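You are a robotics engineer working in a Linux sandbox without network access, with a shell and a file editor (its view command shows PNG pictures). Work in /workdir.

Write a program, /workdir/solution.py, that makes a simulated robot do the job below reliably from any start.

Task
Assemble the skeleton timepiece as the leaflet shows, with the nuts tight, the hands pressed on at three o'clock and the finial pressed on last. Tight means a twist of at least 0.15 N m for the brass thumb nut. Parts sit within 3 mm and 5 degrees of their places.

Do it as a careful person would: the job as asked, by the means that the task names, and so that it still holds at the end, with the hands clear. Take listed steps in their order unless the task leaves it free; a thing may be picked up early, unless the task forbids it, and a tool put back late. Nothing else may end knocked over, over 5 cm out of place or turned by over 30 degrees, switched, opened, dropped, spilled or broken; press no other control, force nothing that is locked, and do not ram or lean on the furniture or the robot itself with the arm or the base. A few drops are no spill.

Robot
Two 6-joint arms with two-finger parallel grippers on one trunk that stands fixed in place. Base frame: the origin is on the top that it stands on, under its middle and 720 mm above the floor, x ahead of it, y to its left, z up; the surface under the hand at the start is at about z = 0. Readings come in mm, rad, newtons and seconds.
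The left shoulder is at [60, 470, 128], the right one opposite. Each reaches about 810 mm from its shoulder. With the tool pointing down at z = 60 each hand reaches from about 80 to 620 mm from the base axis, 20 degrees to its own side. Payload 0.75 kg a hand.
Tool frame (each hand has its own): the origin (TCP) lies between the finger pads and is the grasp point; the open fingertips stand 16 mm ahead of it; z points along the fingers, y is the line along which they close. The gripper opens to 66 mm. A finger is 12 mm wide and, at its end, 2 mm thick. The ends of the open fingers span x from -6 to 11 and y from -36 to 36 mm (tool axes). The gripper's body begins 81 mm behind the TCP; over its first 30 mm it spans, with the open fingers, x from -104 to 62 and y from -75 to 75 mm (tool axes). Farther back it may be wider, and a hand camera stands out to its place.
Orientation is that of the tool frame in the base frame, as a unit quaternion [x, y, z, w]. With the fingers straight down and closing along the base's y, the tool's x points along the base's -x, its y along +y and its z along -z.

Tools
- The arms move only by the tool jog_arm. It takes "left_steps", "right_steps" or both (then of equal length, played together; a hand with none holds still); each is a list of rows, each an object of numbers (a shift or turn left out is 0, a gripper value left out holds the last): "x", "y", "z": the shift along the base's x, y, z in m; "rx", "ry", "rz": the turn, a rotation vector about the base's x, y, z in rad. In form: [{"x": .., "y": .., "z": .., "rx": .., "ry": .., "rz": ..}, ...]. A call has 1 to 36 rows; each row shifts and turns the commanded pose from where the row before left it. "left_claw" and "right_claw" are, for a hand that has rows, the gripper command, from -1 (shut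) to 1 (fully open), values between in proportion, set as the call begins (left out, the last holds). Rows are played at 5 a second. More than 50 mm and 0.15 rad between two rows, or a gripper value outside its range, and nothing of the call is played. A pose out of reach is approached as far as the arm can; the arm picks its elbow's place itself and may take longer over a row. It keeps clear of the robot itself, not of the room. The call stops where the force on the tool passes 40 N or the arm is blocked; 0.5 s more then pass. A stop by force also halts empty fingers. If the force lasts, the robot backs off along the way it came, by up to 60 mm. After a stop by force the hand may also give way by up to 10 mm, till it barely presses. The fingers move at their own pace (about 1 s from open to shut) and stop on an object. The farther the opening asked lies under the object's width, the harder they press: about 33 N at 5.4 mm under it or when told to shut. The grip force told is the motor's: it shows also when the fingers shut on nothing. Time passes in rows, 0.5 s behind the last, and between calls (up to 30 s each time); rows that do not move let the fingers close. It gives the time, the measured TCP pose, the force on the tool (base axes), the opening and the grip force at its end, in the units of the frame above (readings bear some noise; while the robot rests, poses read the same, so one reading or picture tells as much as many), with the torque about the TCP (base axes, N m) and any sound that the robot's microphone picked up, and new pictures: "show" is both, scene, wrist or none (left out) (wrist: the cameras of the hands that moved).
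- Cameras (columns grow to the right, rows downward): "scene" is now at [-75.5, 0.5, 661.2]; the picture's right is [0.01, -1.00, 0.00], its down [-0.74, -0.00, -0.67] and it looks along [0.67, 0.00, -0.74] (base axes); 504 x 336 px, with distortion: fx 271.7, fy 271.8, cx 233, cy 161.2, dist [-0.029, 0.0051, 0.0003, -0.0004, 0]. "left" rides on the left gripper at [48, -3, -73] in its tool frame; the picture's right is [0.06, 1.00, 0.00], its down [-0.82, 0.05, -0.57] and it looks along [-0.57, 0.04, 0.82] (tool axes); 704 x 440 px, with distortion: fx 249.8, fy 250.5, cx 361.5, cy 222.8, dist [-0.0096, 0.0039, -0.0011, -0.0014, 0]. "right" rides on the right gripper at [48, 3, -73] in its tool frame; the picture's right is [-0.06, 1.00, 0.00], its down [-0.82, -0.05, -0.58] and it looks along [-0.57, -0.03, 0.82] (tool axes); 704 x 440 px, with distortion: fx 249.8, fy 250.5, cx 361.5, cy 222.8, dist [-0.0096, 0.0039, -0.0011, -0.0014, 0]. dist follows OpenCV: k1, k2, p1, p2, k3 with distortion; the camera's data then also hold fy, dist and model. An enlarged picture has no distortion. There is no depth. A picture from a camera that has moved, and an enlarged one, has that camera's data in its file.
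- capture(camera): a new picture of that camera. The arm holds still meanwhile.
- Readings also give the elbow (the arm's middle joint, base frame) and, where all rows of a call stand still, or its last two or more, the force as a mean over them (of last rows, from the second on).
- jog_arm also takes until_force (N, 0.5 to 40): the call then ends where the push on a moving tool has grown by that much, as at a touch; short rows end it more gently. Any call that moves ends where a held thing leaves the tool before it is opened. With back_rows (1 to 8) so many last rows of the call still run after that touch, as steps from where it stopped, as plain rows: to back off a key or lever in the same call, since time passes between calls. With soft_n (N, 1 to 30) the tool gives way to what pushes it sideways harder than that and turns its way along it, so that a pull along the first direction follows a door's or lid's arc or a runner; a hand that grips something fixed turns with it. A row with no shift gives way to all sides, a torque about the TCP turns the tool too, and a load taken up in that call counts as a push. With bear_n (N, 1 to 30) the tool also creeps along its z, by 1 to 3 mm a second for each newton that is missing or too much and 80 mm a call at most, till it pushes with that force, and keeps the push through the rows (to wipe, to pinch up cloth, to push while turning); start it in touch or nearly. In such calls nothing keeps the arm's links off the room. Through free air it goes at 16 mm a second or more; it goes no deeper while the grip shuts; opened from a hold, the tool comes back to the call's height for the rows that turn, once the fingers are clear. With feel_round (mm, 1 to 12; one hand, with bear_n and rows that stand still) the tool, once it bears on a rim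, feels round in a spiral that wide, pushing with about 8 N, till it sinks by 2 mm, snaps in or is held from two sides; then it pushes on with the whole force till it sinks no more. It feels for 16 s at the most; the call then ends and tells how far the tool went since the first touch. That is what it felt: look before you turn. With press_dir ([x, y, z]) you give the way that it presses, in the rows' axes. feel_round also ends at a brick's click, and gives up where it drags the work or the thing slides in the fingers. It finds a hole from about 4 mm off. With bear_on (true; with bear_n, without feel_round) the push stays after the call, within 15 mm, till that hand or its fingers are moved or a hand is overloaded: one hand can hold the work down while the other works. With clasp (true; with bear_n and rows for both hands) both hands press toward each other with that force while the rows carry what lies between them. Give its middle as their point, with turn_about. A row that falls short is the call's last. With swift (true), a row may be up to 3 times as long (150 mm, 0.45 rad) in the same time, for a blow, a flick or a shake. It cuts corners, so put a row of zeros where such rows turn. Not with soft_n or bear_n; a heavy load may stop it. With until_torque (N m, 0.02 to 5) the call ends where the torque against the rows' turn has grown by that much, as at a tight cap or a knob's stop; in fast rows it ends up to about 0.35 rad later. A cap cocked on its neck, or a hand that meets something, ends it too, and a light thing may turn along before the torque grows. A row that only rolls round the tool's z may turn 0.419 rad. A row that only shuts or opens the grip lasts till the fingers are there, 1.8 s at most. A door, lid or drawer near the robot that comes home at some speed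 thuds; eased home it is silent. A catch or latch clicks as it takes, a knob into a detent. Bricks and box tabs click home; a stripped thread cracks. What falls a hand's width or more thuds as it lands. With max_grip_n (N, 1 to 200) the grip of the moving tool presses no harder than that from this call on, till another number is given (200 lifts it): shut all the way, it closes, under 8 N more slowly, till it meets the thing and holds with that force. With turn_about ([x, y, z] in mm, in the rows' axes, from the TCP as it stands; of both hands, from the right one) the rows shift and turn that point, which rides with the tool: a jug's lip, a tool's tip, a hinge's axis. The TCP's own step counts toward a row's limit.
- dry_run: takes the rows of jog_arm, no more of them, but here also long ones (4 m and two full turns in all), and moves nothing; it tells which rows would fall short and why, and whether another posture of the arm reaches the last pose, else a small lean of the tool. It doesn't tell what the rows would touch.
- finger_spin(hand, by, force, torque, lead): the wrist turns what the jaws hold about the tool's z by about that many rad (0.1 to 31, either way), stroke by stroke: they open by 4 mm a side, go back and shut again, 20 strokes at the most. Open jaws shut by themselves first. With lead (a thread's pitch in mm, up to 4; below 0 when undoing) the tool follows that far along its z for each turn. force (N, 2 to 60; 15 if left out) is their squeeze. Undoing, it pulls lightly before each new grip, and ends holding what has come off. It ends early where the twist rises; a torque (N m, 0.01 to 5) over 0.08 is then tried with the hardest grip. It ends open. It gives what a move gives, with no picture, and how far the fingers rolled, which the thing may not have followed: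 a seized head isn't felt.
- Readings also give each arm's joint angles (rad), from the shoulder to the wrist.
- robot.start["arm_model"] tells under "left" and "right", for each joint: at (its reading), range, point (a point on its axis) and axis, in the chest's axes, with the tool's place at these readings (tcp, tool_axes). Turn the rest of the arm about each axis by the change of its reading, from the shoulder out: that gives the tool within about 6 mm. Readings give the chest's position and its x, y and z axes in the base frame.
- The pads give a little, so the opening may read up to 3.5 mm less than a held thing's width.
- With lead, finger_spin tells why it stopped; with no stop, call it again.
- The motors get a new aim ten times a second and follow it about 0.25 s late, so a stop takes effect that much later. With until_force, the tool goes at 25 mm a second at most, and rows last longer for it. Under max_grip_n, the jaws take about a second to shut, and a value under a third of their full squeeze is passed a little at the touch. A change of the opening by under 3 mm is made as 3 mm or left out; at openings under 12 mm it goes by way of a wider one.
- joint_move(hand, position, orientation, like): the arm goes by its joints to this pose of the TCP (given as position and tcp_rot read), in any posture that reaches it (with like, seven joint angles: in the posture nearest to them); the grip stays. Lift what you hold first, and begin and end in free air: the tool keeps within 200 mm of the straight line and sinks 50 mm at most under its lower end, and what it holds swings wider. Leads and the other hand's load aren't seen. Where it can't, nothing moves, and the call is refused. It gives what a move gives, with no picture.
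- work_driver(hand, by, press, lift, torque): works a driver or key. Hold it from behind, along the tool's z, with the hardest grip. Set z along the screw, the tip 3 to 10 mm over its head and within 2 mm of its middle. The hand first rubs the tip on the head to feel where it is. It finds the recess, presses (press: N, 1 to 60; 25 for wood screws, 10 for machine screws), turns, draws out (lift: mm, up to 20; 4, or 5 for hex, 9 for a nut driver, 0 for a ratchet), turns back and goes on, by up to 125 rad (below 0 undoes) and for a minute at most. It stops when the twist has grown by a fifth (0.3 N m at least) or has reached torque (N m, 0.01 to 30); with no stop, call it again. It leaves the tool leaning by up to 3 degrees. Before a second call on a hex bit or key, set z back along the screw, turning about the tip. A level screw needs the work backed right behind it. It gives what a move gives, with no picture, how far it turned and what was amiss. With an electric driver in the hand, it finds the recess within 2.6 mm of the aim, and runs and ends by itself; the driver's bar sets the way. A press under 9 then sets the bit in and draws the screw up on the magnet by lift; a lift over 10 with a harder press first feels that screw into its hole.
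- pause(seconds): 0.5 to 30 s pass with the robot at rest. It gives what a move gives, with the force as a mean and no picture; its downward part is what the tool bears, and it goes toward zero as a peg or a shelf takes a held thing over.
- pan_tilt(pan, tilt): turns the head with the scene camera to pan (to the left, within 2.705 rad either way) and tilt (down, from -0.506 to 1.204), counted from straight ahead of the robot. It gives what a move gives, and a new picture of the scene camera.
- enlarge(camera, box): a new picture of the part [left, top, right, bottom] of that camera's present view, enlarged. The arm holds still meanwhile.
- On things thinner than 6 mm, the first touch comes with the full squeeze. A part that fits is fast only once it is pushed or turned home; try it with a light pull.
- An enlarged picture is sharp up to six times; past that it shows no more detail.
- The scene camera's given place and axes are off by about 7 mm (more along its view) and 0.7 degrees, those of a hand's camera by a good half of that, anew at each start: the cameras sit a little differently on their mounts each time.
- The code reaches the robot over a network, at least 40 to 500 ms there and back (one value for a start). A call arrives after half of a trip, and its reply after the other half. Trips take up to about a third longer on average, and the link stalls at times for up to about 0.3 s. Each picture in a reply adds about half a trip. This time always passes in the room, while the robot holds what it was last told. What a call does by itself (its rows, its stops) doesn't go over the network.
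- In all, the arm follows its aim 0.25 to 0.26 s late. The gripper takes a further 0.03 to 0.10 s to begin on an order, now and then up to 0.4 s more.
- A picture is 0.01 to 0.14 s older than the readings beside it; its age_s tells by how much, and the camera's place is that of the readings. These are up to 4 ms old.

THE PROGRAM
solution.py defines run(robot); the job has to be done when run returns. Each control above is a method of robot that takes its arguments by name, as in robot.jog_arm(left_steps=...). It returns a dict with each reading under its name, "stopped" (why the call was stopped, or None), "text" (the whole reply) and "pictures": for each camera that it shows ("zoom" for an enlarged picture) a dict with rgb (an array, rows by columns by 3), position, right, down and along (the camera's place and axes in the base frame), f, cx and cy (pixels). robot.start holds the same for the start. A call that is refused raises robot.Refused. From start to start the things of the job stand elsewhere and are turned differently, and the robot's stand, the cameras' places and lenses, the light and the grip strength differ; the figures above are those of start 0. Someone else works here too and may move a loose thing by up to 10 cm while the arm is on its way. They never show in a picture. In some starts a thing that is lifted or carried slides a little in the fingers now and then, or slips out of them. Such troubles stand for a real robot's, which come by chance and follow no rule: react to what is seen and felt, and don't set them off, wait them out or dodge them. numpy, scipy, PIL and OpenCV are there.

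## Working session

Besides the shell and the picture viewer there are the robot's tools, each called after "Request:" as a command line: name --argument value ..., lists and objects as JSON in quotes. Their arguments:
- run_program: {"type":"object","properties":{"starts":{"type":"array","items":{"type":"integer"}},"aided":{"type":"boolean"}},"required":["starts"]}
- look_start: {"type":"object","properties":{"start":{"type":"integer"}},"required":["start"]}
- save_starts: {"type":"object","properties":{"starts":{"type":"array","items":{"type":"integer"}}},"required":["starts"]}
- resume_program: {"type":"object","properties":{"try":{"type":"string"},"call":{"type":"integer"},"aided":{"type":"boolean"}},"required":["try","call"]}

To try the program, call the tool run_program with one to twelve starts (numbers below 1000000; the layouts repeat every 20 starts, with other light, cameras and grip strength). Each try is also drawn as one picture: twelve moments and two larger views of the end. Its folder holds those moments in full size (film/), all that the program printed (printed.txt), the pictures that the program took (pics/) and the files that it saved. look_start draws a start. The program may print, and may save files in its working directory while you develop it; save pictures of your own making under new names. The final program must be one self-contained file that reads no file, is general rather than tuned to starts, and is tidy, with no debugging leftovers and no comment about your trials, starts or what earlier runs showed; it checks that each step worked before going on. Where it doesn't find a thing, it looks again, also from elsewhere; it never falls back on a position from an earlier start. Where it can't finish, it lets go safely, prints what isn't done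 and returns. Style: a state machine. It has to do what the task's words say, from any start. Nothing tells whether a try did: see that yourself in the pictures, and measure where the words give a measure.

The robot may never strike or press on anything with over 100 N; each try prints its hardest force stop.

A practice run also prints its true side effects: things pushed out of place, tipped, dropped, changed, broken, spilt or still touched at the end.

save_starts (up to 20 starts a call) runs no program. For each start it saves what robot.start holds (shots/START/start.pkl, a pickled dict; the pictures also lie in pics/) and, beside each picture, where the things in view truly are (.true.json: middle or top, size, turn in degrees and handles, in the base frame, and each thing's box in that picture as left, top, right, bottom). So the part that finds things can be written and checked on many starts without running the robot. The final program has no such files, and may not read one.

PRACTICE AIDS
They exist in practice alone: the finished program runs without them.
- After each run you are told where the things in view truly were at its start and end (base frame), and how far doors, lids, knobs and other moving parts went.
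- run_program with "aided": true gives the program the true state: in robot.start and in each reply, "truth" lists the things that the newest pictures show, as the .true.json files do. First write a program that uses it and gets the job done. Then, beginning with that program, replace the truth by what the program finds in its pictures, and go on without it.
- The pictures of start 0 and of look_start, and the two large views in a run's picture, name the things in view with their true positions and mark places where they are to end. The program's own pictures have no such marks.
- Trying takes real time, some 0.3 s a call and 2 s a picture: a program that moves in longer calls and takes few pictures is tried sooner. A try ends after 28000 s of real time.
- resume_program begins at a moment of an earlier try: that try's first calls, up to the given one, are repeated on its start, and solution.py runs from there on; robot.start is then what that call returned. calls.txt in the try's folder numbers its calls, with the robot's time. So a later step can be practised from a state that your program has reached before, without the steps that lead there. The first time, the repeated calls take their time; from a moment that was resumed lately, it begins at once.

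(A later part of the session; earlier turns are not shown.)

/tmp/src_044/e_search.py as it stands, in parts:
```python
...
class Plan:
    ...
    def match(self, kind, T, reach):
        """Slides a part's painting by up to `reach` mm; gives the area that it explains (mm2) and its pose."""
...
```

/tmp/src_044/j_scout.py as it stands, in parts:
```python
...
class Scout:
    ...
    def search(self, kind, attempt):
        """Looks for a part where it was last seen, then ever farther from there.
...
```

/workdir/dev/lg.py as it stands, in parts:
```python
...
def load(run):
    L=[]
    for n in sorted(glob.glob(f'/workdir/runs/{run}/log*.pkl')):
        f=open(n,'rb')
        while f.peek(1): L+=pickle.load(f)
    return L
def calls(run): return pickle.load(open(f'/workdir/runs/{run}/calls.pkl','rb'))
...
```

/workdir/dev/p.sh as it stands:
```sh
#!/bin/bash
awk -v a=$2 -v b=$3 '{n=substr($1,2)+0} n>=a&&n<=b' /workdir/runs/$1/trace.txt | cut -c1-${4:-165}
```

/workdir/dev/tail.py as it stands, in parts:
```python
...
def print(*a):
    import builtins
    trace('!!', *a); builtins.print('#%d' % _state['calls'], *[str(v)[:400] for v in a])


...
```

View /workdir/runs/044_start44/film.png

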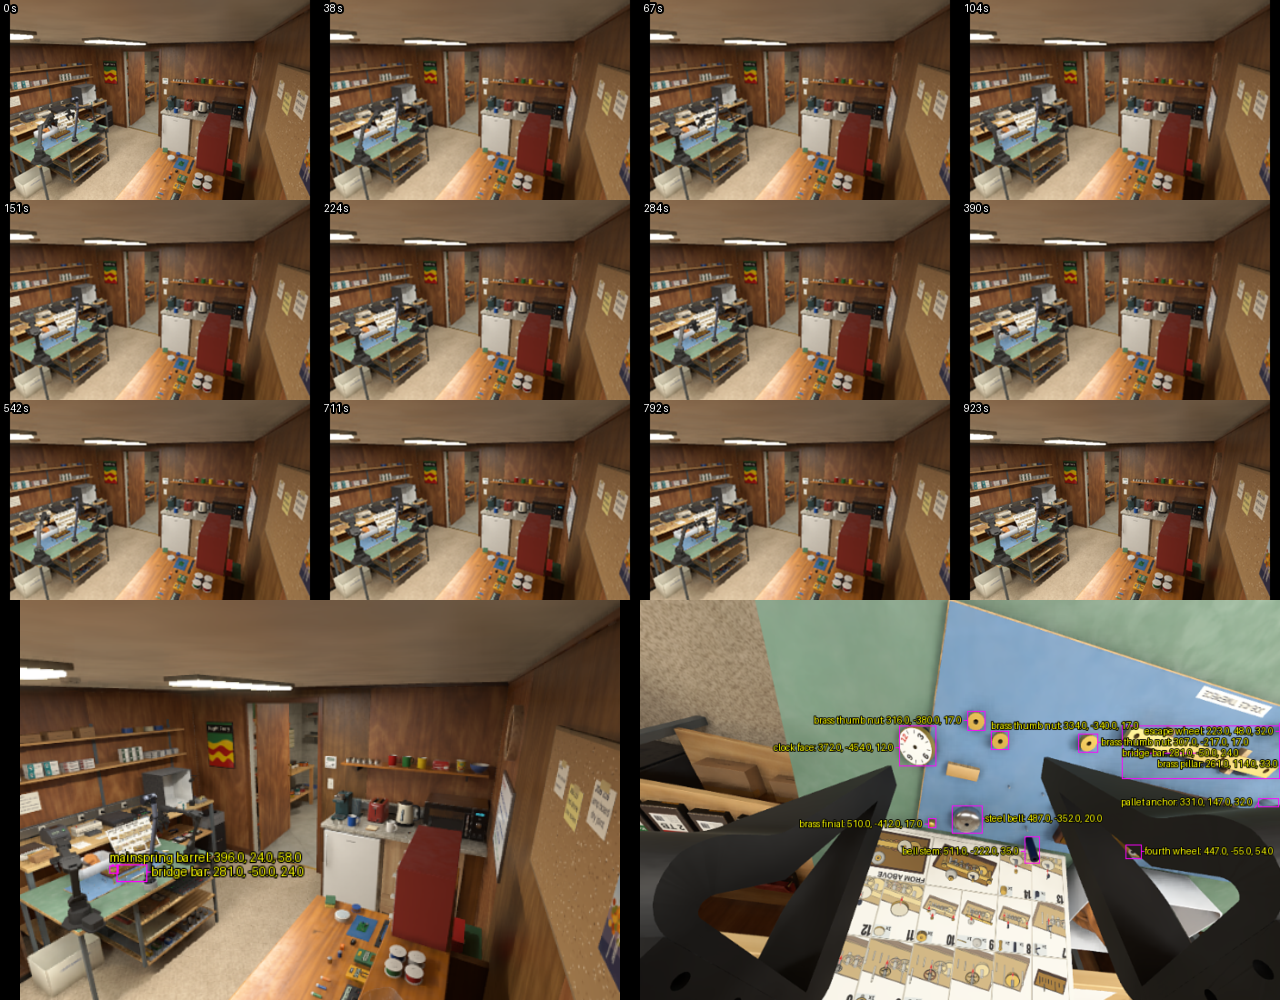

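```bash
cd /workdir && sh dev/p.sh 044_start44 238 300 200 | head -50; sed -n 245,262p runs/044_start44/calls.txt | cut -c1-220; cat dev/v2.py; cat src/e_search.py
```

```text
#238 == fourth wheel left final cost 9.02 pitch -30 h 40.50 from [427. 121.9 32. ] 0 to [393.2 -76. 36. ] 0
#241 find 0.80 [425.9 121.7 10.8] [-1.2 -0.3 0.8] 0.38
#243 find 0.82 [425.6 121.5 10.6] [-0.3 -0.2 -0.2] 0.47
#245 reach 11.99 0.60 [-2.3 0.8 -2.2] 2.39
#246 reach 11.99 0.60 [-0.7 -0.2 0. ] -4.93
#249 reach 0 0.60 [-1.1 0.2 0.9] -0.79
#250 reach 0 0.60 [2.2 -0.6 1. ] -2.32
#251 reach 0 0 [-0. -0. 0.9] -1.77
#252 shut 9.90 11.50 [0.6 1.2 -0.9] [-1.2 1. -0.1]
#254 held 0.74 pad [1. 0.1 0.4] turn [-0.1 0.8 -0. ] opening 9.90
#257 !! stopped jog_arm stopped in row 2 (left hand): the held thing left the tool; the commanded pose is now the measured one
#257 !! step 4, align: stopped in row 2 (left hand): the held thing left the tool; the commanded pose is now the measured one
245 394.8 s jog_arm
246 396.1 s jog_arm
247 397.6 s jog_arm
248 398.9 s jog_arm
249 400.2 s jog_arm
250 401.6 s jog_arm
251 402.9 s jog_arm
252 404.2 s jog_arm
253 406.3 s jog_arm
254 406.7 s enlarge
255 415.1 s jog_arm
256 416.2 s jog_arm
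257 418.2 s jog_arm
258 419.7 s jog_arm
259 420.8 s jog_arm
260 421.9 s jog_arm
261 423.2 s joint_move
262 428.9 s jog_arm
"""v2.py RUN first last [cols width]: logged pictures between two call numbers, with their marks"""
from lg import *
B={k.name:k for k in KINDS+[BRIDGE,PLATE]}
L=load(sys.argv[1]); a,b=int(sys.argv[2]),int(sys.argv[3]); ims=[]
for e in L:
    if a<=e['call']<=b:
        M=e.get('marks',[]); p=pic(e); im=p.rgb[:,:,::-1].copy()
        if max(im.shape)<900: im=cv2.resize(im,None,fx=1,fy=1)
        for k,(n,T) in enumerate(M):
            for u in Outline(p,PLATE_MARKS if n=='plate' else B[n].solids,T,[(B[m].solids,U) for m,U in M if m!=n]).uv: cv2.circle(im,tuple(np.round(u*4).astype(int)),4,[(255,0,255),(0,255,0),(0,0,255)][k%3],-1,cv2.LINE_AA,2)
        cv2.putText(im,'%d %s'%(e['call'],e['tag']),(3,22),0,.8,(0,255,255),2); ims.append(im)
cols=int(sys.argv[4]) if len(sys.argv)>4 else 3
sheet(ims,cols,int(sys.argv[5]) if len(sys.argv)>5 else 1900//cols)
# ----------------------------------------------------------- finding things

def ramp(x, zero, one):
    return np.clip((x - zero) / (one - zero), 0, 1)


def grown(mask, radius):
    return cv2.distanceTransform((mask == 0).astype(np.uint8), cv2.DIST_L2, 5) <= radius


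def bulky(mask, density):
    """The parts of a mask that are far larger than any part of the timepiece."""
    return grown(~grown(~mask, 38 * density), 40 * density) & mask


def mat_colour(picture):
    """The colour of the blue mat in a picture, or None if too little of it shows."""
    rgb = picture.rgb[::4, ::4].reshape(-1, 3).astype(float)
    blue = (rgb[:, 2] > 1.2 * rgb[:, 0]) & (rgb[:, 2] > 0.97 * rgb[:, 1]) & (rgb[:, 1] > 55)
    return np.median(rgb[blue], axis=0) if blue.mean() > 0.04 else None


class Plan:
    """A picture laid out on a level round a point, each cell rated as brass, steel, dark or ground."""

    def __init__(self, picture, mat, centre, half, density):
        self.picture, self.level, self.density = picture, centre[2], density
        self.origin = centre[:2] - half
        x, y = np.meshgrid(*[np.arange(low, high, 1 / density) for low, high in zip(self.origin, centre[:2] + half)])
        self.points = np.dstack([x, y, np.full(x.shape, self.level)]).astype(np.float32)
        uv = picture.project(self.points)
        self.seen = picture.shows(uv, 0)
        blur = max(0.5 * picture.f[0] / (picture.eye[2] - self.level) / density, 0.5)
        rgb = picture.sample(cv2.GaussianBlur(picture.rgb.astype(np.float32), (0, 0), blur), uv)
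        r, g, b = np.moveaxis(np.log((rgb + 6) / np.float32(mat + 6)), 2, 0)
        glaring = ramp(rgb[..., :2].min(2), 225, 245) * ramp(rgb[..., :2].min(2) - rgb[..., 2], 30, 60)
        red, yellow = np.maximum(ramp(r - g, 0.06, 0.18), glaring), np.maximum(ramp(r - b, 0.78, 1.05), glaring)
        dark = ramp(r, -0.8, -1.15) * (1 - red * yellow)
        share = np.dstack([red * yellow, red * (1 - yellow) * (1 - dark), dark, (1 - red) * (1 - dark)])
        self.ground = share[..., GROUND] * self.seen
        self.blue = (self.ground > 0.7) & (b - g > -0.25)
        self.worth = (share - 0.4 * share[..., GROUND:] - np.float32([0.3, 0.1, 0.3, 0.35])) * self.seen[..., None]

    def cells(self, X):
        eye = self.picture.eye
        X = eye + (X - eye) * ((self.level - eye[2]) / np.minimum(X[:, 2:] - eye[2], -20))
        return (X[:, :2] - self.origin) * self.density

    def stamp(self, kind, T):
        """A painting of a part at pose T with ground round it, and the cell where its corner lies.

        The anchor's tube mirrors the mat when it stands upright, so it is left out then.
        """
        eye, border = apply(inv(T), self.picture.eye), int(np.ceil((1.5 + 0.08 * kind.radius) * self.density))
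        cells = self.cells(apply(T, kind.corners))
        corner = np.floor(cells.min(0)).astype(int) - border
        image = np.zeros(tuple((np.ceil(cells.max(0)).astype(int) - corner + border + 1)[::-1]) + (4,), np.float32)

        def outline(X):
            return cv2.convexHull(np.round((self.cells(apply(T, X)) - corner) * 8).astype(np.int32))

        painted = kind.painted[2:] if kind is ANCHOR and T[2, 2] > 0.9 else kind.painted
        for solid, corners in sorted(painted, key=lambda item: -abs(eye[2] - (item[0].z0 + item[0].z1) / 2)):
            outlines = [outline(corners)]
            if solid.bore:
                outlines.append(outline(ring(solid.bore, solid.z1 if eye[2] > solid.z0 else solid.z0, 16)))
            cv2.fillPoly(image, outlines, tuple(np.eye(4)[solid.colour]), shift=3)
            if 0 < solid.bore < 5:
                cv2.fillConvexPoly(image, outlines[1], (0, 0.3, 0.7, 0), shift=3)
        body = image.sum(2)
        image[..., GROUND] = cv2.dilate(body, np.ones((2 * border + 1,) * 2, np.uint8)) - body
        return image, corner

    def match(self, kind, T, reach):
        """Slides a part's painting by up to `reach` mm; gives the area that it explains (mm2) and its pose."""
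        stamp, corner = self.stamp(kind, T)
        n = int(np.ceil(reach * self.density))
        shift = np.float32([[1, 0, n - corner[0]], [0, 1, n - corner[1]]])
        window = cv2.warpAffine(self.worth, shift, (stamp.shape[1] + 2 * n, stamp.shape[0] + 2 * n), flags=cv2.INTER_NEAREST)
        _, best, _, place = cv2.minMaxLoc(cv2.matchTemplate(window, stamp, cv2.TM_CCORR))
        height = self.picture.eye[2]
        nearness = (height - apply(T, kind.centre)[2]) / (height - self.level)
        return best / self.density ** 2, pose(np.r_[(np.array(place) - n) / self.density * nearness, 0]) @ T

    def most(self, kind, T):
        """The area that a part's painting at pose T could explain at best."""
        return (self.stamp(kind, T)[0] @ [0.7, 0.9, 0.7, 0.25]).sum() / self.density ** 2

    def level_at(self, point):
        """The height of what lies round a point: the mat, the table, or something between."""
        near = (np.linalg.norm(self.points[..., :2] - point[:2], axis=2) < 32) & (self.ground > 0.7)
        return MAT * (self.blue[near].sum() + 1) / (near.sum() + 1)

    def covered(self, things, margin=4):
        """The cells that these things cover in this view."""
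        mask = np.zeros(self.seen.shape, np.uint8)
        for thing in things:
            for corners in thing.kind.lumps:
                cv2.fillConvexPoly(mask, cv2.convexHull(np.round(self.cells(apply(thing.T, corners))).astype(np.int32)), 1)
        return grown(mask, margin * self.density)

    def strange(self):
        """How surely each cell shows something other than ground."""
        return (ramp(self.ground, 0.7, 0.3) * self.seen).astype(np.float32)

    def small(self):
        """The same, without bulky things and long straight ones."""
        strange, length = self.strange(), int(85 * self.density) | 1
        closed = cv2.morphologyEx(strange, cv2.MORPH_CLOSE, np.ones((3, 3), np.uint8))
        slight = ~bulky((closed > 0.5) | ~self.seen, self.density)
        straight = [cv2.morphologyEx(closed * slight, cv2.MORPH_OPEN, np.ones(shape, np.uint8)) for shape in ((1, length), (length, 1))]
        return np.maximum(strange - cv2.dilate(np.maximum(*straight), np.ones((3, 3), np.uint8)), 0) * slight

    def within(self, reach):
        return np.linalg.norm(self.points - self.picture.eye, axis=2) < reach

    def spots(self, things, reach):
        """Points near the middle of the view where something small and unknown stands out, and how much."""
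        small = self.small() * ~self.covered(things)
        fine, broad = (cv2.GaussianBlur(small, (0, 0), width * self.density) for width in (4, 12))
        merit = (fine + 0.5 * broad) * self.within(reach) * (fine > 0.3)
        while merit.max() > 0:
            best = np.unravel_index(merit.argmax(), merit.shape)
            yield self.points[best].astype(float), float(fine[best])
            cv2.circle(merit, (int(best[1]), int(best[0])), int(24 * self.density), 0, -1)


def postures(kind, tilts):
    """Rotations of a part, spread over these tilts."""
    spins = np.arange(0, 2 * np.pi, np.pi / 4 if np.sin(max(tilts)) > 0.01 else np.pi / 12) if kind.keyed and kind is not DIAL else [0]
    for tilt in tilts:
        if tilt <= np.pi / 2 + 0.01 or not kind.reversible:
            for way in np.linspace(0, 2 * np.pi, max(1, round((32 if len(tilts) == 1 else 16) * np.sin(tilt))), endpoint=False):
                for spin in spins:
                    yield rot(tilt * np.array([np.cos(way), np.sin(way), 0])) @ rot(EZ * spin)


def resting(kind, R, eye, point, level):
    """The pose of a part, turned by R, that touches a level and has its middle on the ray from the eye to a point."""
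    height = level - ((kind.corners - kind.centre) @ R[2]).min()
    middle = eye + (point - eye) * (height - eye[2]) / (point[2] - eye[2])
    return pose(middle - R @ kind.centre, R)


def best_matches(plan, kind, point, tilts, reach, count):
    """The poses in which a part, lying about a point, best explains the colours there, each after its merit."""
    level = plan.level_at(point)

    def attempt(R, near, reach):
        return plan.match(kind, resting(kind, R, plan.picture.eye, near, level), reach)

    matches = []
    for area, T in sorted((attempt(R, point, reach) for R in postures(kind, tilts)), key=lambda match: -match[0]):
        if len(matches) < count and all(angle(T[:3, 2], other[:3, 2]) > 0.6 for _, other in matches):
            matches.append((area, T))
    for step in (0.2, 0.1, 0.05) * (len(tilts) > 1):
        for i, (_, T) in enumerate(matches):
            turns = np.vstack([np.zeros(3), T[:3, :3].T[:2 + kind.keyed], -T[:3, :3].T[:2 + kind.keyed]]) * step
            matches[i] = max((attempt(rot(v) @ T[:3, :3], apply(T, kind.centre), 3) for v in turns), key=lambda match: match[0])
    return matches


def refine(picture, kind, T, screens=(), reach=2.5, tilt=0.08, depth=5, enough=0.0):
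    """Fits a part's edges, starting from a pose that may be some mm and degrees off."""
    middle, (x, y, z) = apply(T, kind.centre), T[:3, :3].T
    away = unit(middle - picture.eye)
    axes = [tilt * x, tilt * y] * (tilt > 0.03) + [0.09 * z] * (kind.keyed and kind is not DIAL)
    turns = [np.zeros(3)] + axes + [-v for v in axes]
    guesses = [moved(T, np.r_[v, d * away], middle) for v in turns for d in (-depth, 0, depth)]
    prior = stiffness([tilt + 0.005, tilt + 0.005, 0.1], 4, T[:3, :3])
    return seek_edges(picture, kind.solids, guesses, kind.centre, prior, reach, screens, enough=enough)


def turn_pointed(picture, kind, fit, screens):
    """A poor fit of a part with a pointer or arms is tried again all the way round its bore."""
    if kind not in POINTED or fit.support > 0.8 * kind.plainness:
        return fit
    prior, reach = stiffness([0.02, 0.02, 0.1], 1, fit.T[:3, :3]), 2 + 0.5 * picture.scale(fit.pivot)
    other = max((fit_edges([picture], kind.solids, fit.T @ turn(EZ * yaw), kind.centre, prior, (reach, 3, 2), screens)
                 for yaw in np.arange(0, 2 * np.pi, 0.1)), key=lambda other: (other.support - 0.3) * other.count)
    better = other.support > fit.support + 0.05 and other.support * other.count > 1.08 * fit.support * fit.count
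    return other if better else fit


def turn_dial(picture, kind, T):
    """A dial's pose turned so that its x points at the red numeral, if that shows. Other parts are left as they are."""
    if kind is not DIAL:
        return T
    X = np.stack([ring(r, DIAL.height, 720) for r in np.arange(14, 25.1, 0.5)])
    uv = picture.project(apply(T, X))
    rgb, seen = picture.sample(picture.rgb.astype(np.float32), uv) + 10, picture.shows(uv)
    red, light = np.log(rgb[..., 0] / rgb[..., 1]), rgb[..., 0] / np.median(rgb[..., 0])
    ink = ramp(red - np.median(red), 0.2, 0.45) * seen * (light > 0.45)
    toward = np.tensordot(ink, unit(X[..., :2]), 2)
    if np.linalg.norm(toward) < max(36, 0.7 * ink.sum()):
        return T
    strokes = cv2.morphologyEx(np.tile(light[-6:], 3), cv2.MORPH_BLACKHAT, np.ones((1, 15), np.uint8))[:, 720:1440]
    strokes = cv2.GaussianBlur(np.tile((strokes * seen[-6:]).mean(0), 3)[None].astype(np.float32), (0, 0), 1.5)[0, 720:1440]
    near = int(round(np.degrees(heading(toward)) * 2)) + np.arange(-14, 15)
    ticks = [60 * hour for hour in range(12) if hour % 3]
    return T @ turn(EZ * rad(near[strokes[(near[:, None] + ticks) % 720].sum(1).argmax()] / 2))


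class Guess:
    """A part that may lie in a picture, with how well its edges and its colours agree."""

    def __init__(self, plan, kind, T, screens, tilt):
        fit = refine(plan.picture, kind, T, screens, tilt=tilt)
        for wider in (0.25, 0.15) * (tilt > 0):
            if 0.4 < fit.support / kind.plainness < 0.8:
                fit = max(fit, refine(plan.picture, kind, fit.T, screens, tilt=wider), key=lambda fit: fit.support)
        self.kind, self.T = kind, turn_dial(plan.picture, kind, fit.T)
        area = plan.match(kind, fit.T, 1)[0]
        lowest = apply(fit.T, kind.corners)[:, 2].min()
        likeness = np.sqrt(ramp(area / plan.most(kind, fit.T) / kind.vividness, 0.4, 0.9))
        unmistakable = ramp(fit.support / kind.plainness, 0.6, 0.9) * (kind.radius > 26)
        plausible = max(likeness, unmistakable) * (TABLE - 9 < lowest < MAT + 12)
        self.trust = fit.support / kind.plainness * plausible * (1 if tilt == 0 and fit.T[2, 2] > 0 else 0.85)
        self.merit = self.trust ** 6 * area
        if kind.radius < 20 or abs(fit.T[2, 2]) > 0.998:
            level = MAT if lowest + plan.level_at(fit.pivot) > MAT + TABLE else TABLE
            self.T = resting(kind, self.T[:3, :3], plan.picture.eye, fit.pivot, level)


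class Sighting:
    """A close picture of a point where a part may lie."""

    def __init__(self, picture, mat, point):
        self.picture, self.mat, self.point = picture, mat, point

    def lay_out(self, others):
        """The picture's plan, and the other things that may hide some of it."""
        plan = Plan(self.picture, self.mat, self.point, 75, 1.25)
        others = [thing for thing in others if np.linalg.norm(thing.middle - self.point) < 70 + thing.kind.radius]
        plan.worth[plan.covered(others, 0)] *= 0.2
        return plan, [(thing.kind.solids, thing.T) for thing in others]

    def weigh(self, guess, others):
        """How far this picture bears out a guess made from another."""
        plan, screens = self.lay_out(others)
        return Guess(plan, guess.kind, refine(self.picture, guess.kind, guess.T, screens, 7, 0.06).T, screens, 0.05).trust

    def identify(self, kinds, others, tipped):
        """The best guess at which of these kinds of part it is, standing flat or (if `tipped`) lying anyhow."""
        plan, screens = self.lay_out(others)
        matches = []
        for kind in kinds:
            reach = min(30, 10 + kind.radius)
            ways = [([0], 1, 0)] + [([np.pi], 1, 0)] * (kind is NUT or tipped and kind is not BELL and not kind.reversible)
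            if kind is BELL:
                ways.append((rad([0, 20]), 1, 0.08))
            elif tipped:
                ways += [([0], 1, 0.25), (rad([90]), 1, 0.08), (rad(np.arange(20, 161, 20)), 3, 0.08)]
            for tilts, count, leeway in ways:
                for area, T in best_matches(plan, kind, self.point, tilts, reach, count):
                    likeness = area / plan.most(kind, T) / kind.vividness
                    if likeness > 0.5:
                        matches.append((min(likeness, 1.2) * np.sqrt(area), kind, T, leeway))
        matches.sort(key=lambda match: -match[0])
        guesses = [Guess(plan, kind, T, screens, leeway) for _, kind, T, leeway in matches[:12 if tipped else 7]]
        best = max(guesses, key=lambda guess: guess.merit, default=None)
        return best and max((guess for guess in guesses if guess.kind is best.kind), key=lambda guess: guess.trust)


def seek_bridge(picture, mat, near, reach, others):
    """Looks for the bridge in a wide picture; gives its fit or None."""
    plan, T = Plan(picture, mat, near[:3, 3], reach + 140, 0.4), near
    plan.worth[plan.covered(others)] = 0
    for reach, turns in (reach, np.arange(-1.56, 1.57, 0.06)), (8, np.arange(-0.04, 0.05, 0.01)):
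        area, T = max((plan.match(BRIDGE, T @ turn(EZ * a), reach) for a in turns), key=lambda match: match[0])
    if area < 2000:
        return None
    return fit_edges([picture], BRIDGE.solids, T, BRIDGE.centre, stiffness(0.02, 8), (5, 4, 3, 2, 2))


def turn_bridge(picture, T):
    """The bridge's pose, the way round in which a close picture shows its middle hole."""
    def hole(T):
        centres = np.array([[x, y, 0] for x in np.arange(-4, 4.1) for y in np.arange(-8, 8.1)]) + BRIDGE_MIDDLE.mouth
        inner, outer = (picture.sample(picture.tone, picture.project(apply(T, centres[:, None] + ring(r, BRIDGE.height, 12)))) for r in (2, 4.3))
        return np.sort(np.linalg.norm(inner - outer, axis=2), axis=1)[:, 3].max()

    return max(T, T @ turn(EZ * np.pi), key=hole)
```

```bash
cd /workdir/dev && python v2.py 044_start44 254 275 3 620 && python - <<'E'
import pickle
C=pickle.load(open('/workdir/runs/044_start44/calls.pkl','rb'))
print(type(C), len(C))
for c in C[252:262]:
    print({k:(v if k not in ('truth',) else '') for k,v in c.items()}.keys() if isinstance(c,dict) else c)
    break
E
cat tr.py; cat lg.py
```

```text
<class 'list'> 325
(431, 'jog_arm', {'right_claw': 1.0}, "t: 710.8\nleft_position: [281.6, 397.5, 262.5]\nleft_tcp_rot: [0.143, 0.99, 0.003, 0.014]\nleft_wrist_force: [5.2, -3.8, 4.0]\nleft_torque: [0.08, -0.01, 0.13]\nleft_grip_width: 66.1\nleft_gripper_force: 0.1\nleft_joint angles: [0.326, -0.426, 0.0, 1.876, -0.012, 1.667, 0.037]\nleft_elbow: [-6.1, 492.0, 426.1]\nright_position: [321.5, -378.1, 265.8]\nright_tcp_rot: [-0.023, 0.998, 0.018, 0.053]\nright_wrist_force: [-4.9, -3.8, -4.6]\nright_torque: [0.0, 0.11, 0.06]\nright_grip_width: 66.1\nright_gripper_force: 0.1\nright_joint angles: [0.335, -0.337, 0.0, 1.796, 0.003, 1.573, 0.288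]\nright_elbow: [18.9, -484.1, 431.1]\nright joints allow a turn about the tool's z of: [2.618, -3.316]\nchest position: [0.0, -0.1, 127.9]\nchest axes: [[1.0, 0.0, 0.0], [0.0, 1.0, 0.0], [0.0, 0.0, 1.0]]")
from lg import *
run,a,b=sys.argv[1],int(sys.argv[2]),int(sys.argv[3]); names=sys.argv[4:]
for e in load(run):
    if a<=e['call']<=b: print(e['call'],e['tag'],'pad',apply(e['tool'],PAD).round(1),e['opening'],[(t['name'][:6],t['centre'],t['yaw'],t['tilt']) for t in e['truth'] or [] if any(n in t['name'] for n in names)])
import sys; sys.path.insert(0,'/workdir/dev')
import os; os.environ["OPENBLAS_NUM_THREADS"]="1"
from sol import *
import pickle,time,glob
np.set_printoptions(suppress=True,linewidth=170,precision=2)
def load(run):
    L=[]
    for n in sorted(glob.glob(f'/workdir/runs/{run}/log*.pkl')):
        f=open(n,'rb')
        while f.peek(1): L+=pickle.load(f)
    return L
def calls(run): return pickle.load(open(f'/workdir/runs/{run}/calls.pkl','rb'))
def pic(e):
    d=dict(e['data']); d['rgb']=cv2.imdecode(d['rgb'],1); p=Picture(d,e['camera']); p.blocked=cv2.imdecode(e['blocked'],0); return p
def draw(p,items=(),screens=(),text=''):
    im=p.rgb[:,:,::-1].copy()
    for k,(solids,T) in enumerate(items):
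        for u in Outline(p,solids,T,screens).uv: cv2.circle(im,tuple(np.round(u*4).astype(int)),4,[(255,0,255),(0,255,0),(0,0,255)][k%3],-1,cv2.LINE_AA,2)
    cv2.putText(im,text,(3,22),0,.8,(0,255,255),2); return im
def sheet(ims,cols,w=400,name='m'):
    ims=[cv2.resize(i,(w,int(w*ims[0].shape[0]/ims[0].shape[1])),interpolation=cv2.INTER_AREA) for i in ims]
    while len(ims)%cols: ims.append(ims[0]*0)
    cv2.imwrite(f'/workdir/view/{name}.png',np.vstack([np.hstack(ims[i:i+cols]) for i in range(0,len(ims),cols)]))

def plate_true(s):
    s%=20
    return pose([368 if s==18 else 418,-50 if s in(4,11) else 50 if s in(12,15) else 0,36])
```

View /workdir/view/m.png

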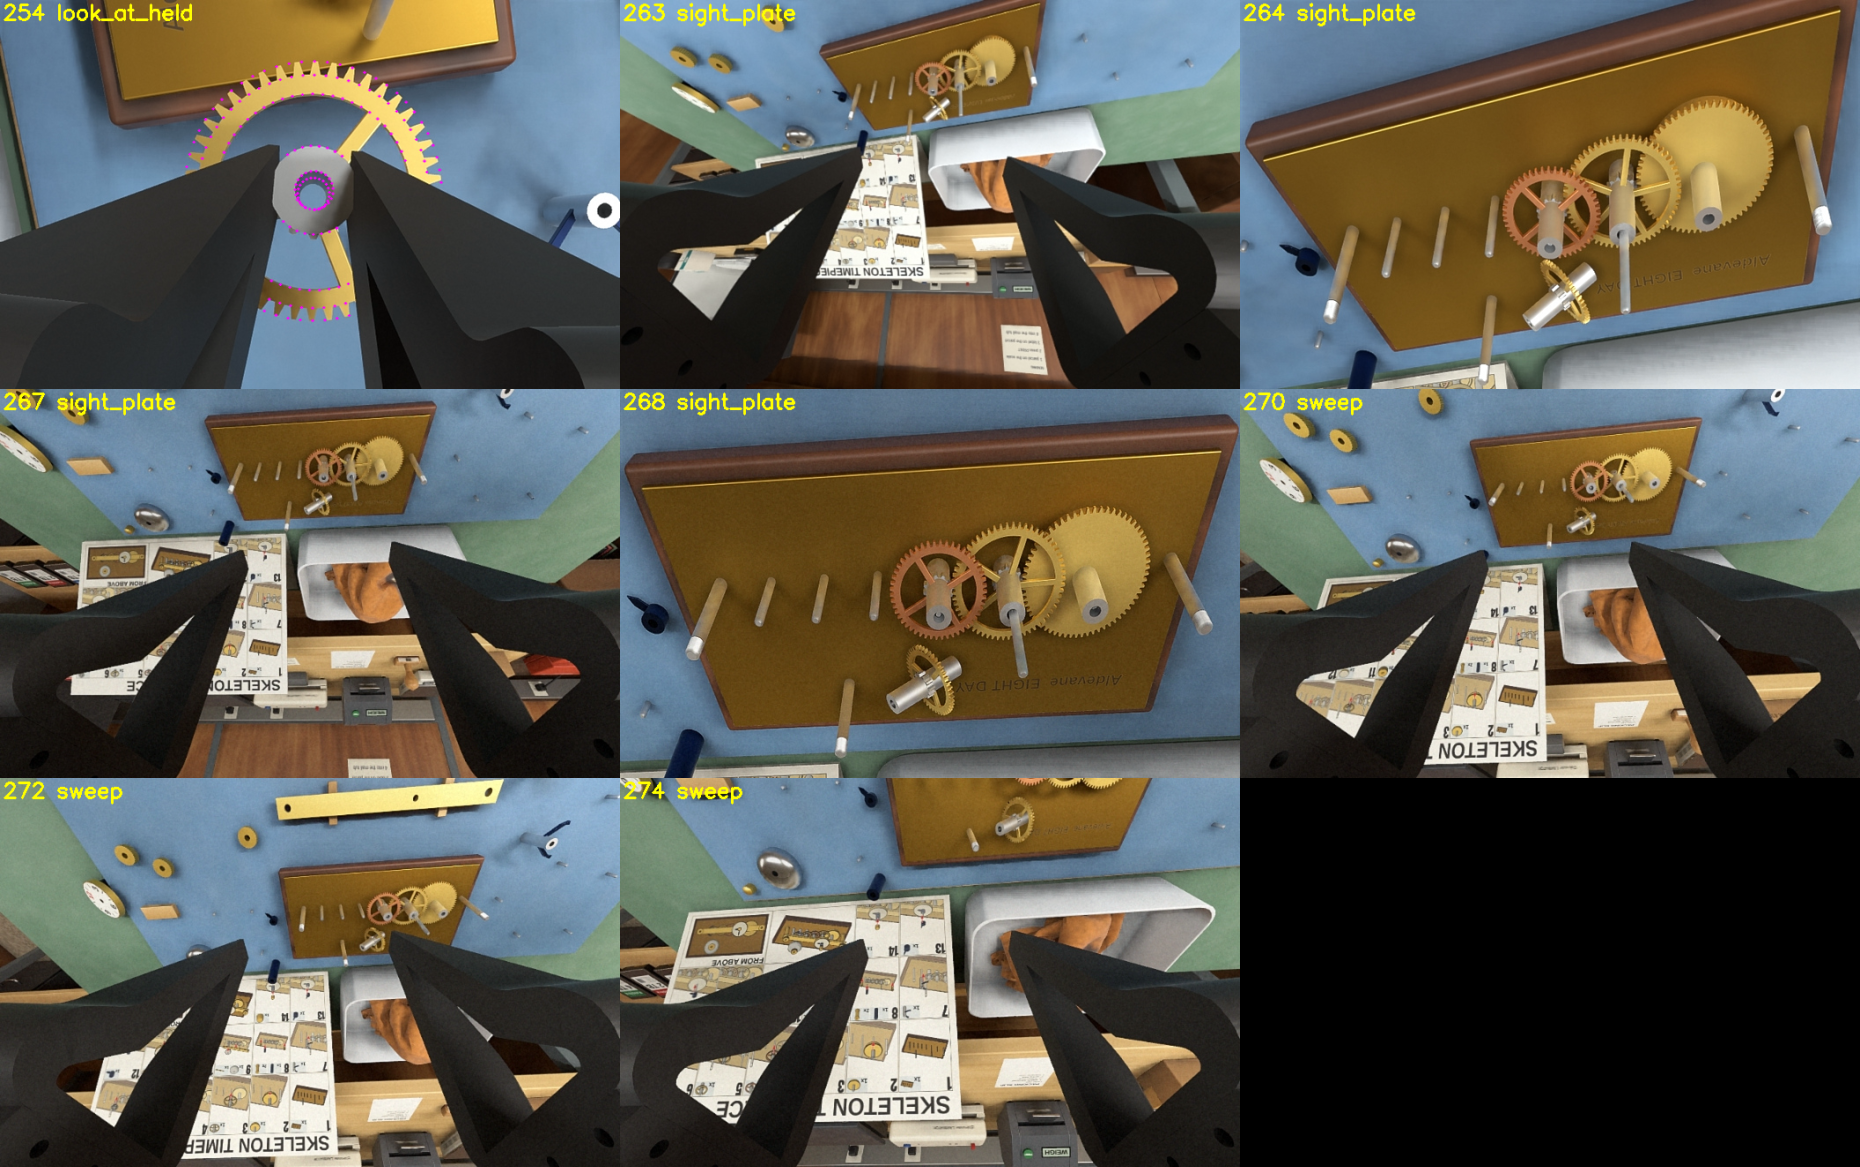

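```bash
cd /workdir/dev && cat > cc.py <<'E'
"""cc.py RUN a b: calls in short"""
import pickle,sys,re
C=pickle.load(open(f'/workdir/runs/{sys.argv[1]}/calls.pkl','rb'))
a,b=int(sys.argv[2]),int(sys.argv[3])
for n,name,args,text in C:
    if a<=n<=b:
        side='left' if any('left' in k or v=='left' for k,v in args.items() if not isinstance(v,list) or 'left' in k) else 'right'
        g=lambda k:(re.search(side+'_'+k+r': (.*)',text) or [0,''])[1]
        rest=[l for l in text.split('\n') if not re.match('left|right|chest|t:',l)]
        print(n,name,side,{k:v for k,v in args.items() if 'steps' not in k},'pos',g('position'),'F',g('wrist_force'),'w',g('grip_width'),g('gripper_force'),'q',g('joint angles'),*[r[:150] for r in rest])
E
python cc.py 044_start44 252 258; echo; sh p.sh 044_start35 448 475 170 2>/dev/null || (cd ..; sh dev/p.sh 044_start35 448 475 170); python cc.py 044_start35 460 466
```

```text
252 jog_arm left {'max_grip_n': 200, 'left_claw': -1.0} pos [431.2, 129.9, 61.5] F [-1.2, 1.0, -0.1] w 9.9 33.1 q [0.564, 0.476, 0.0, 1.543, 0.557, 1.004, 1.674]
253 jog_arm right {} pos [277.3, -396.4, 264.4] F [0.3, 0.9, 0.2] w 66.1 0.2 q [0.29, -0.449, 0.0, 1.887, 0.044, 1.662, -0.044]
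255 jog_arm right {} pos [277.3, -396.4, 264.4] F [0.3, -0.4, -0.3] w 66.1 0.0 q [0.29, -0.449, 0.0, 1.887, 0.044, 1.662, -0.044]
256 jog_arm right {} pos [277.3, -396.4, 264.4] F [0.2, -1.1, -0.5] w 66.1 0.1 q [0.29, -0.449, 0.0, 1.887, 0.044, 1.662, -0.044]
257 jog_arm right {} pos [277.3, -396.4, 264.4] F [0.3, 0.6, -0.1] w 66.1 0.1 q [0.29, -0.449, 0.0, 1.887, 0.044, 1.662, -0.044] stopped in row 2 (left hand): the held thing left the tool; the commanded pose is now the measured one
258 jog_arm left {'left_claw': -0.25757575757575757} pos [388.8, -73.5, 149.9] F [3.1, -8.2, 1.2] w 23.9 0.0 q [1.127, 0.81, 0.0, 0.654, -0.342, 1.285, -2.372]

#449 offset [0.9 2.8 2. ] tilt [0.1 1.1 0.6] [-7.6 -8.5 5.9]
#449 stir
#451 offset [2.1 5.8 2. ] tilt [0.3 1.1 0.6] [-1.4 -1.7 7.1]
#451 blocked; bias [0.1 -0. 1.4]
#453 offset [1.5 5.1 7.5] tilt [0.6 0.3 1. ] [9.9 7.9 -0.5]
#455 offset [-1.1 -0.7 10.3] tilt [-0.6 0.3 1.3] [8.4 6.8 -1.8]
#457 offset [-0.8 -1.4 9.9] tilt [-0.8 0.4 0.9] [0.2 -0.4 -1.7]
#459 offset [0.8 0.1 10.6] tilt [-0.4 0.1 0.6] [2. 1.2 0.1]
#461 offset [0.1 0.4 9.8] tilt [-0.2 0.3 0.8] [4.7 4.1 0.5]
#463 offset [-1. -1.2 -8.8] tilt [-1.7 1.7 0.8] [-1.9 -2.7 -0.3]
#464 !! stopped jog_arm stopped in row 9 (right hand): the force on the tool passed its limit at 51 N (the readings are from after the stop); the commanded pose is now th
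#464 !! step 9, seat: stopped in row 9 (right hand): the force on the tool passed its limit at 51 N (the readings are from after the stop); the commanded pose is now the 
460 jog_arm right {} pos [396.4, -62.8, 124.3] F [4.7, 4.1, 0.5] w 12.2 33.3 q [0.724, 0.431, 0.0, 1.4, 0.485, 1.072, 1.864]
462 jog_arm right {} pos [396.0, -64.3, 105.8] F [-1.9, -2.7, -0.3] w 12.2 32.7 q [0.724, 0.464, 0.0, 1.403, 0.482, 1.072, 1.864]
464 jog_arm right {} pos [395.7, -65.0, 102.4] F [-4.1, -3.2, -2.0] w 12.2 33.0 q [0.712, 0.436, 0.0, 1.48, 0.55, 0.986, 1.78] stops so far: 1, the hardest at 51 N stopped in row 9 (right hand): the force on the tool passed its limit at 51 N (the readings are from after the stop); the commanded pose is now the me
465 jog_arm right {} pos [395.8, -65.1, 102.4] F [-4.4, -3.2, -1.5] w 12.2 32.4 q [0.712, 0.436, 0.0, 1.48, 0.548, 0.986, 1.78] stops so far: 1, the hardest at 51 N
466 jog_arm right {'max_grip_n': 200, 'right_claw': -0.33333333333333337} pos [394.9, -65.7, 102.3] F [-3.7, -3.9, -0.8] w 22.2 0.2 q [0.712, 0.436, 0.0, 1.478, 0.546, 0.993, 1.787] stops so far: 1, the hardest at 51 N
```

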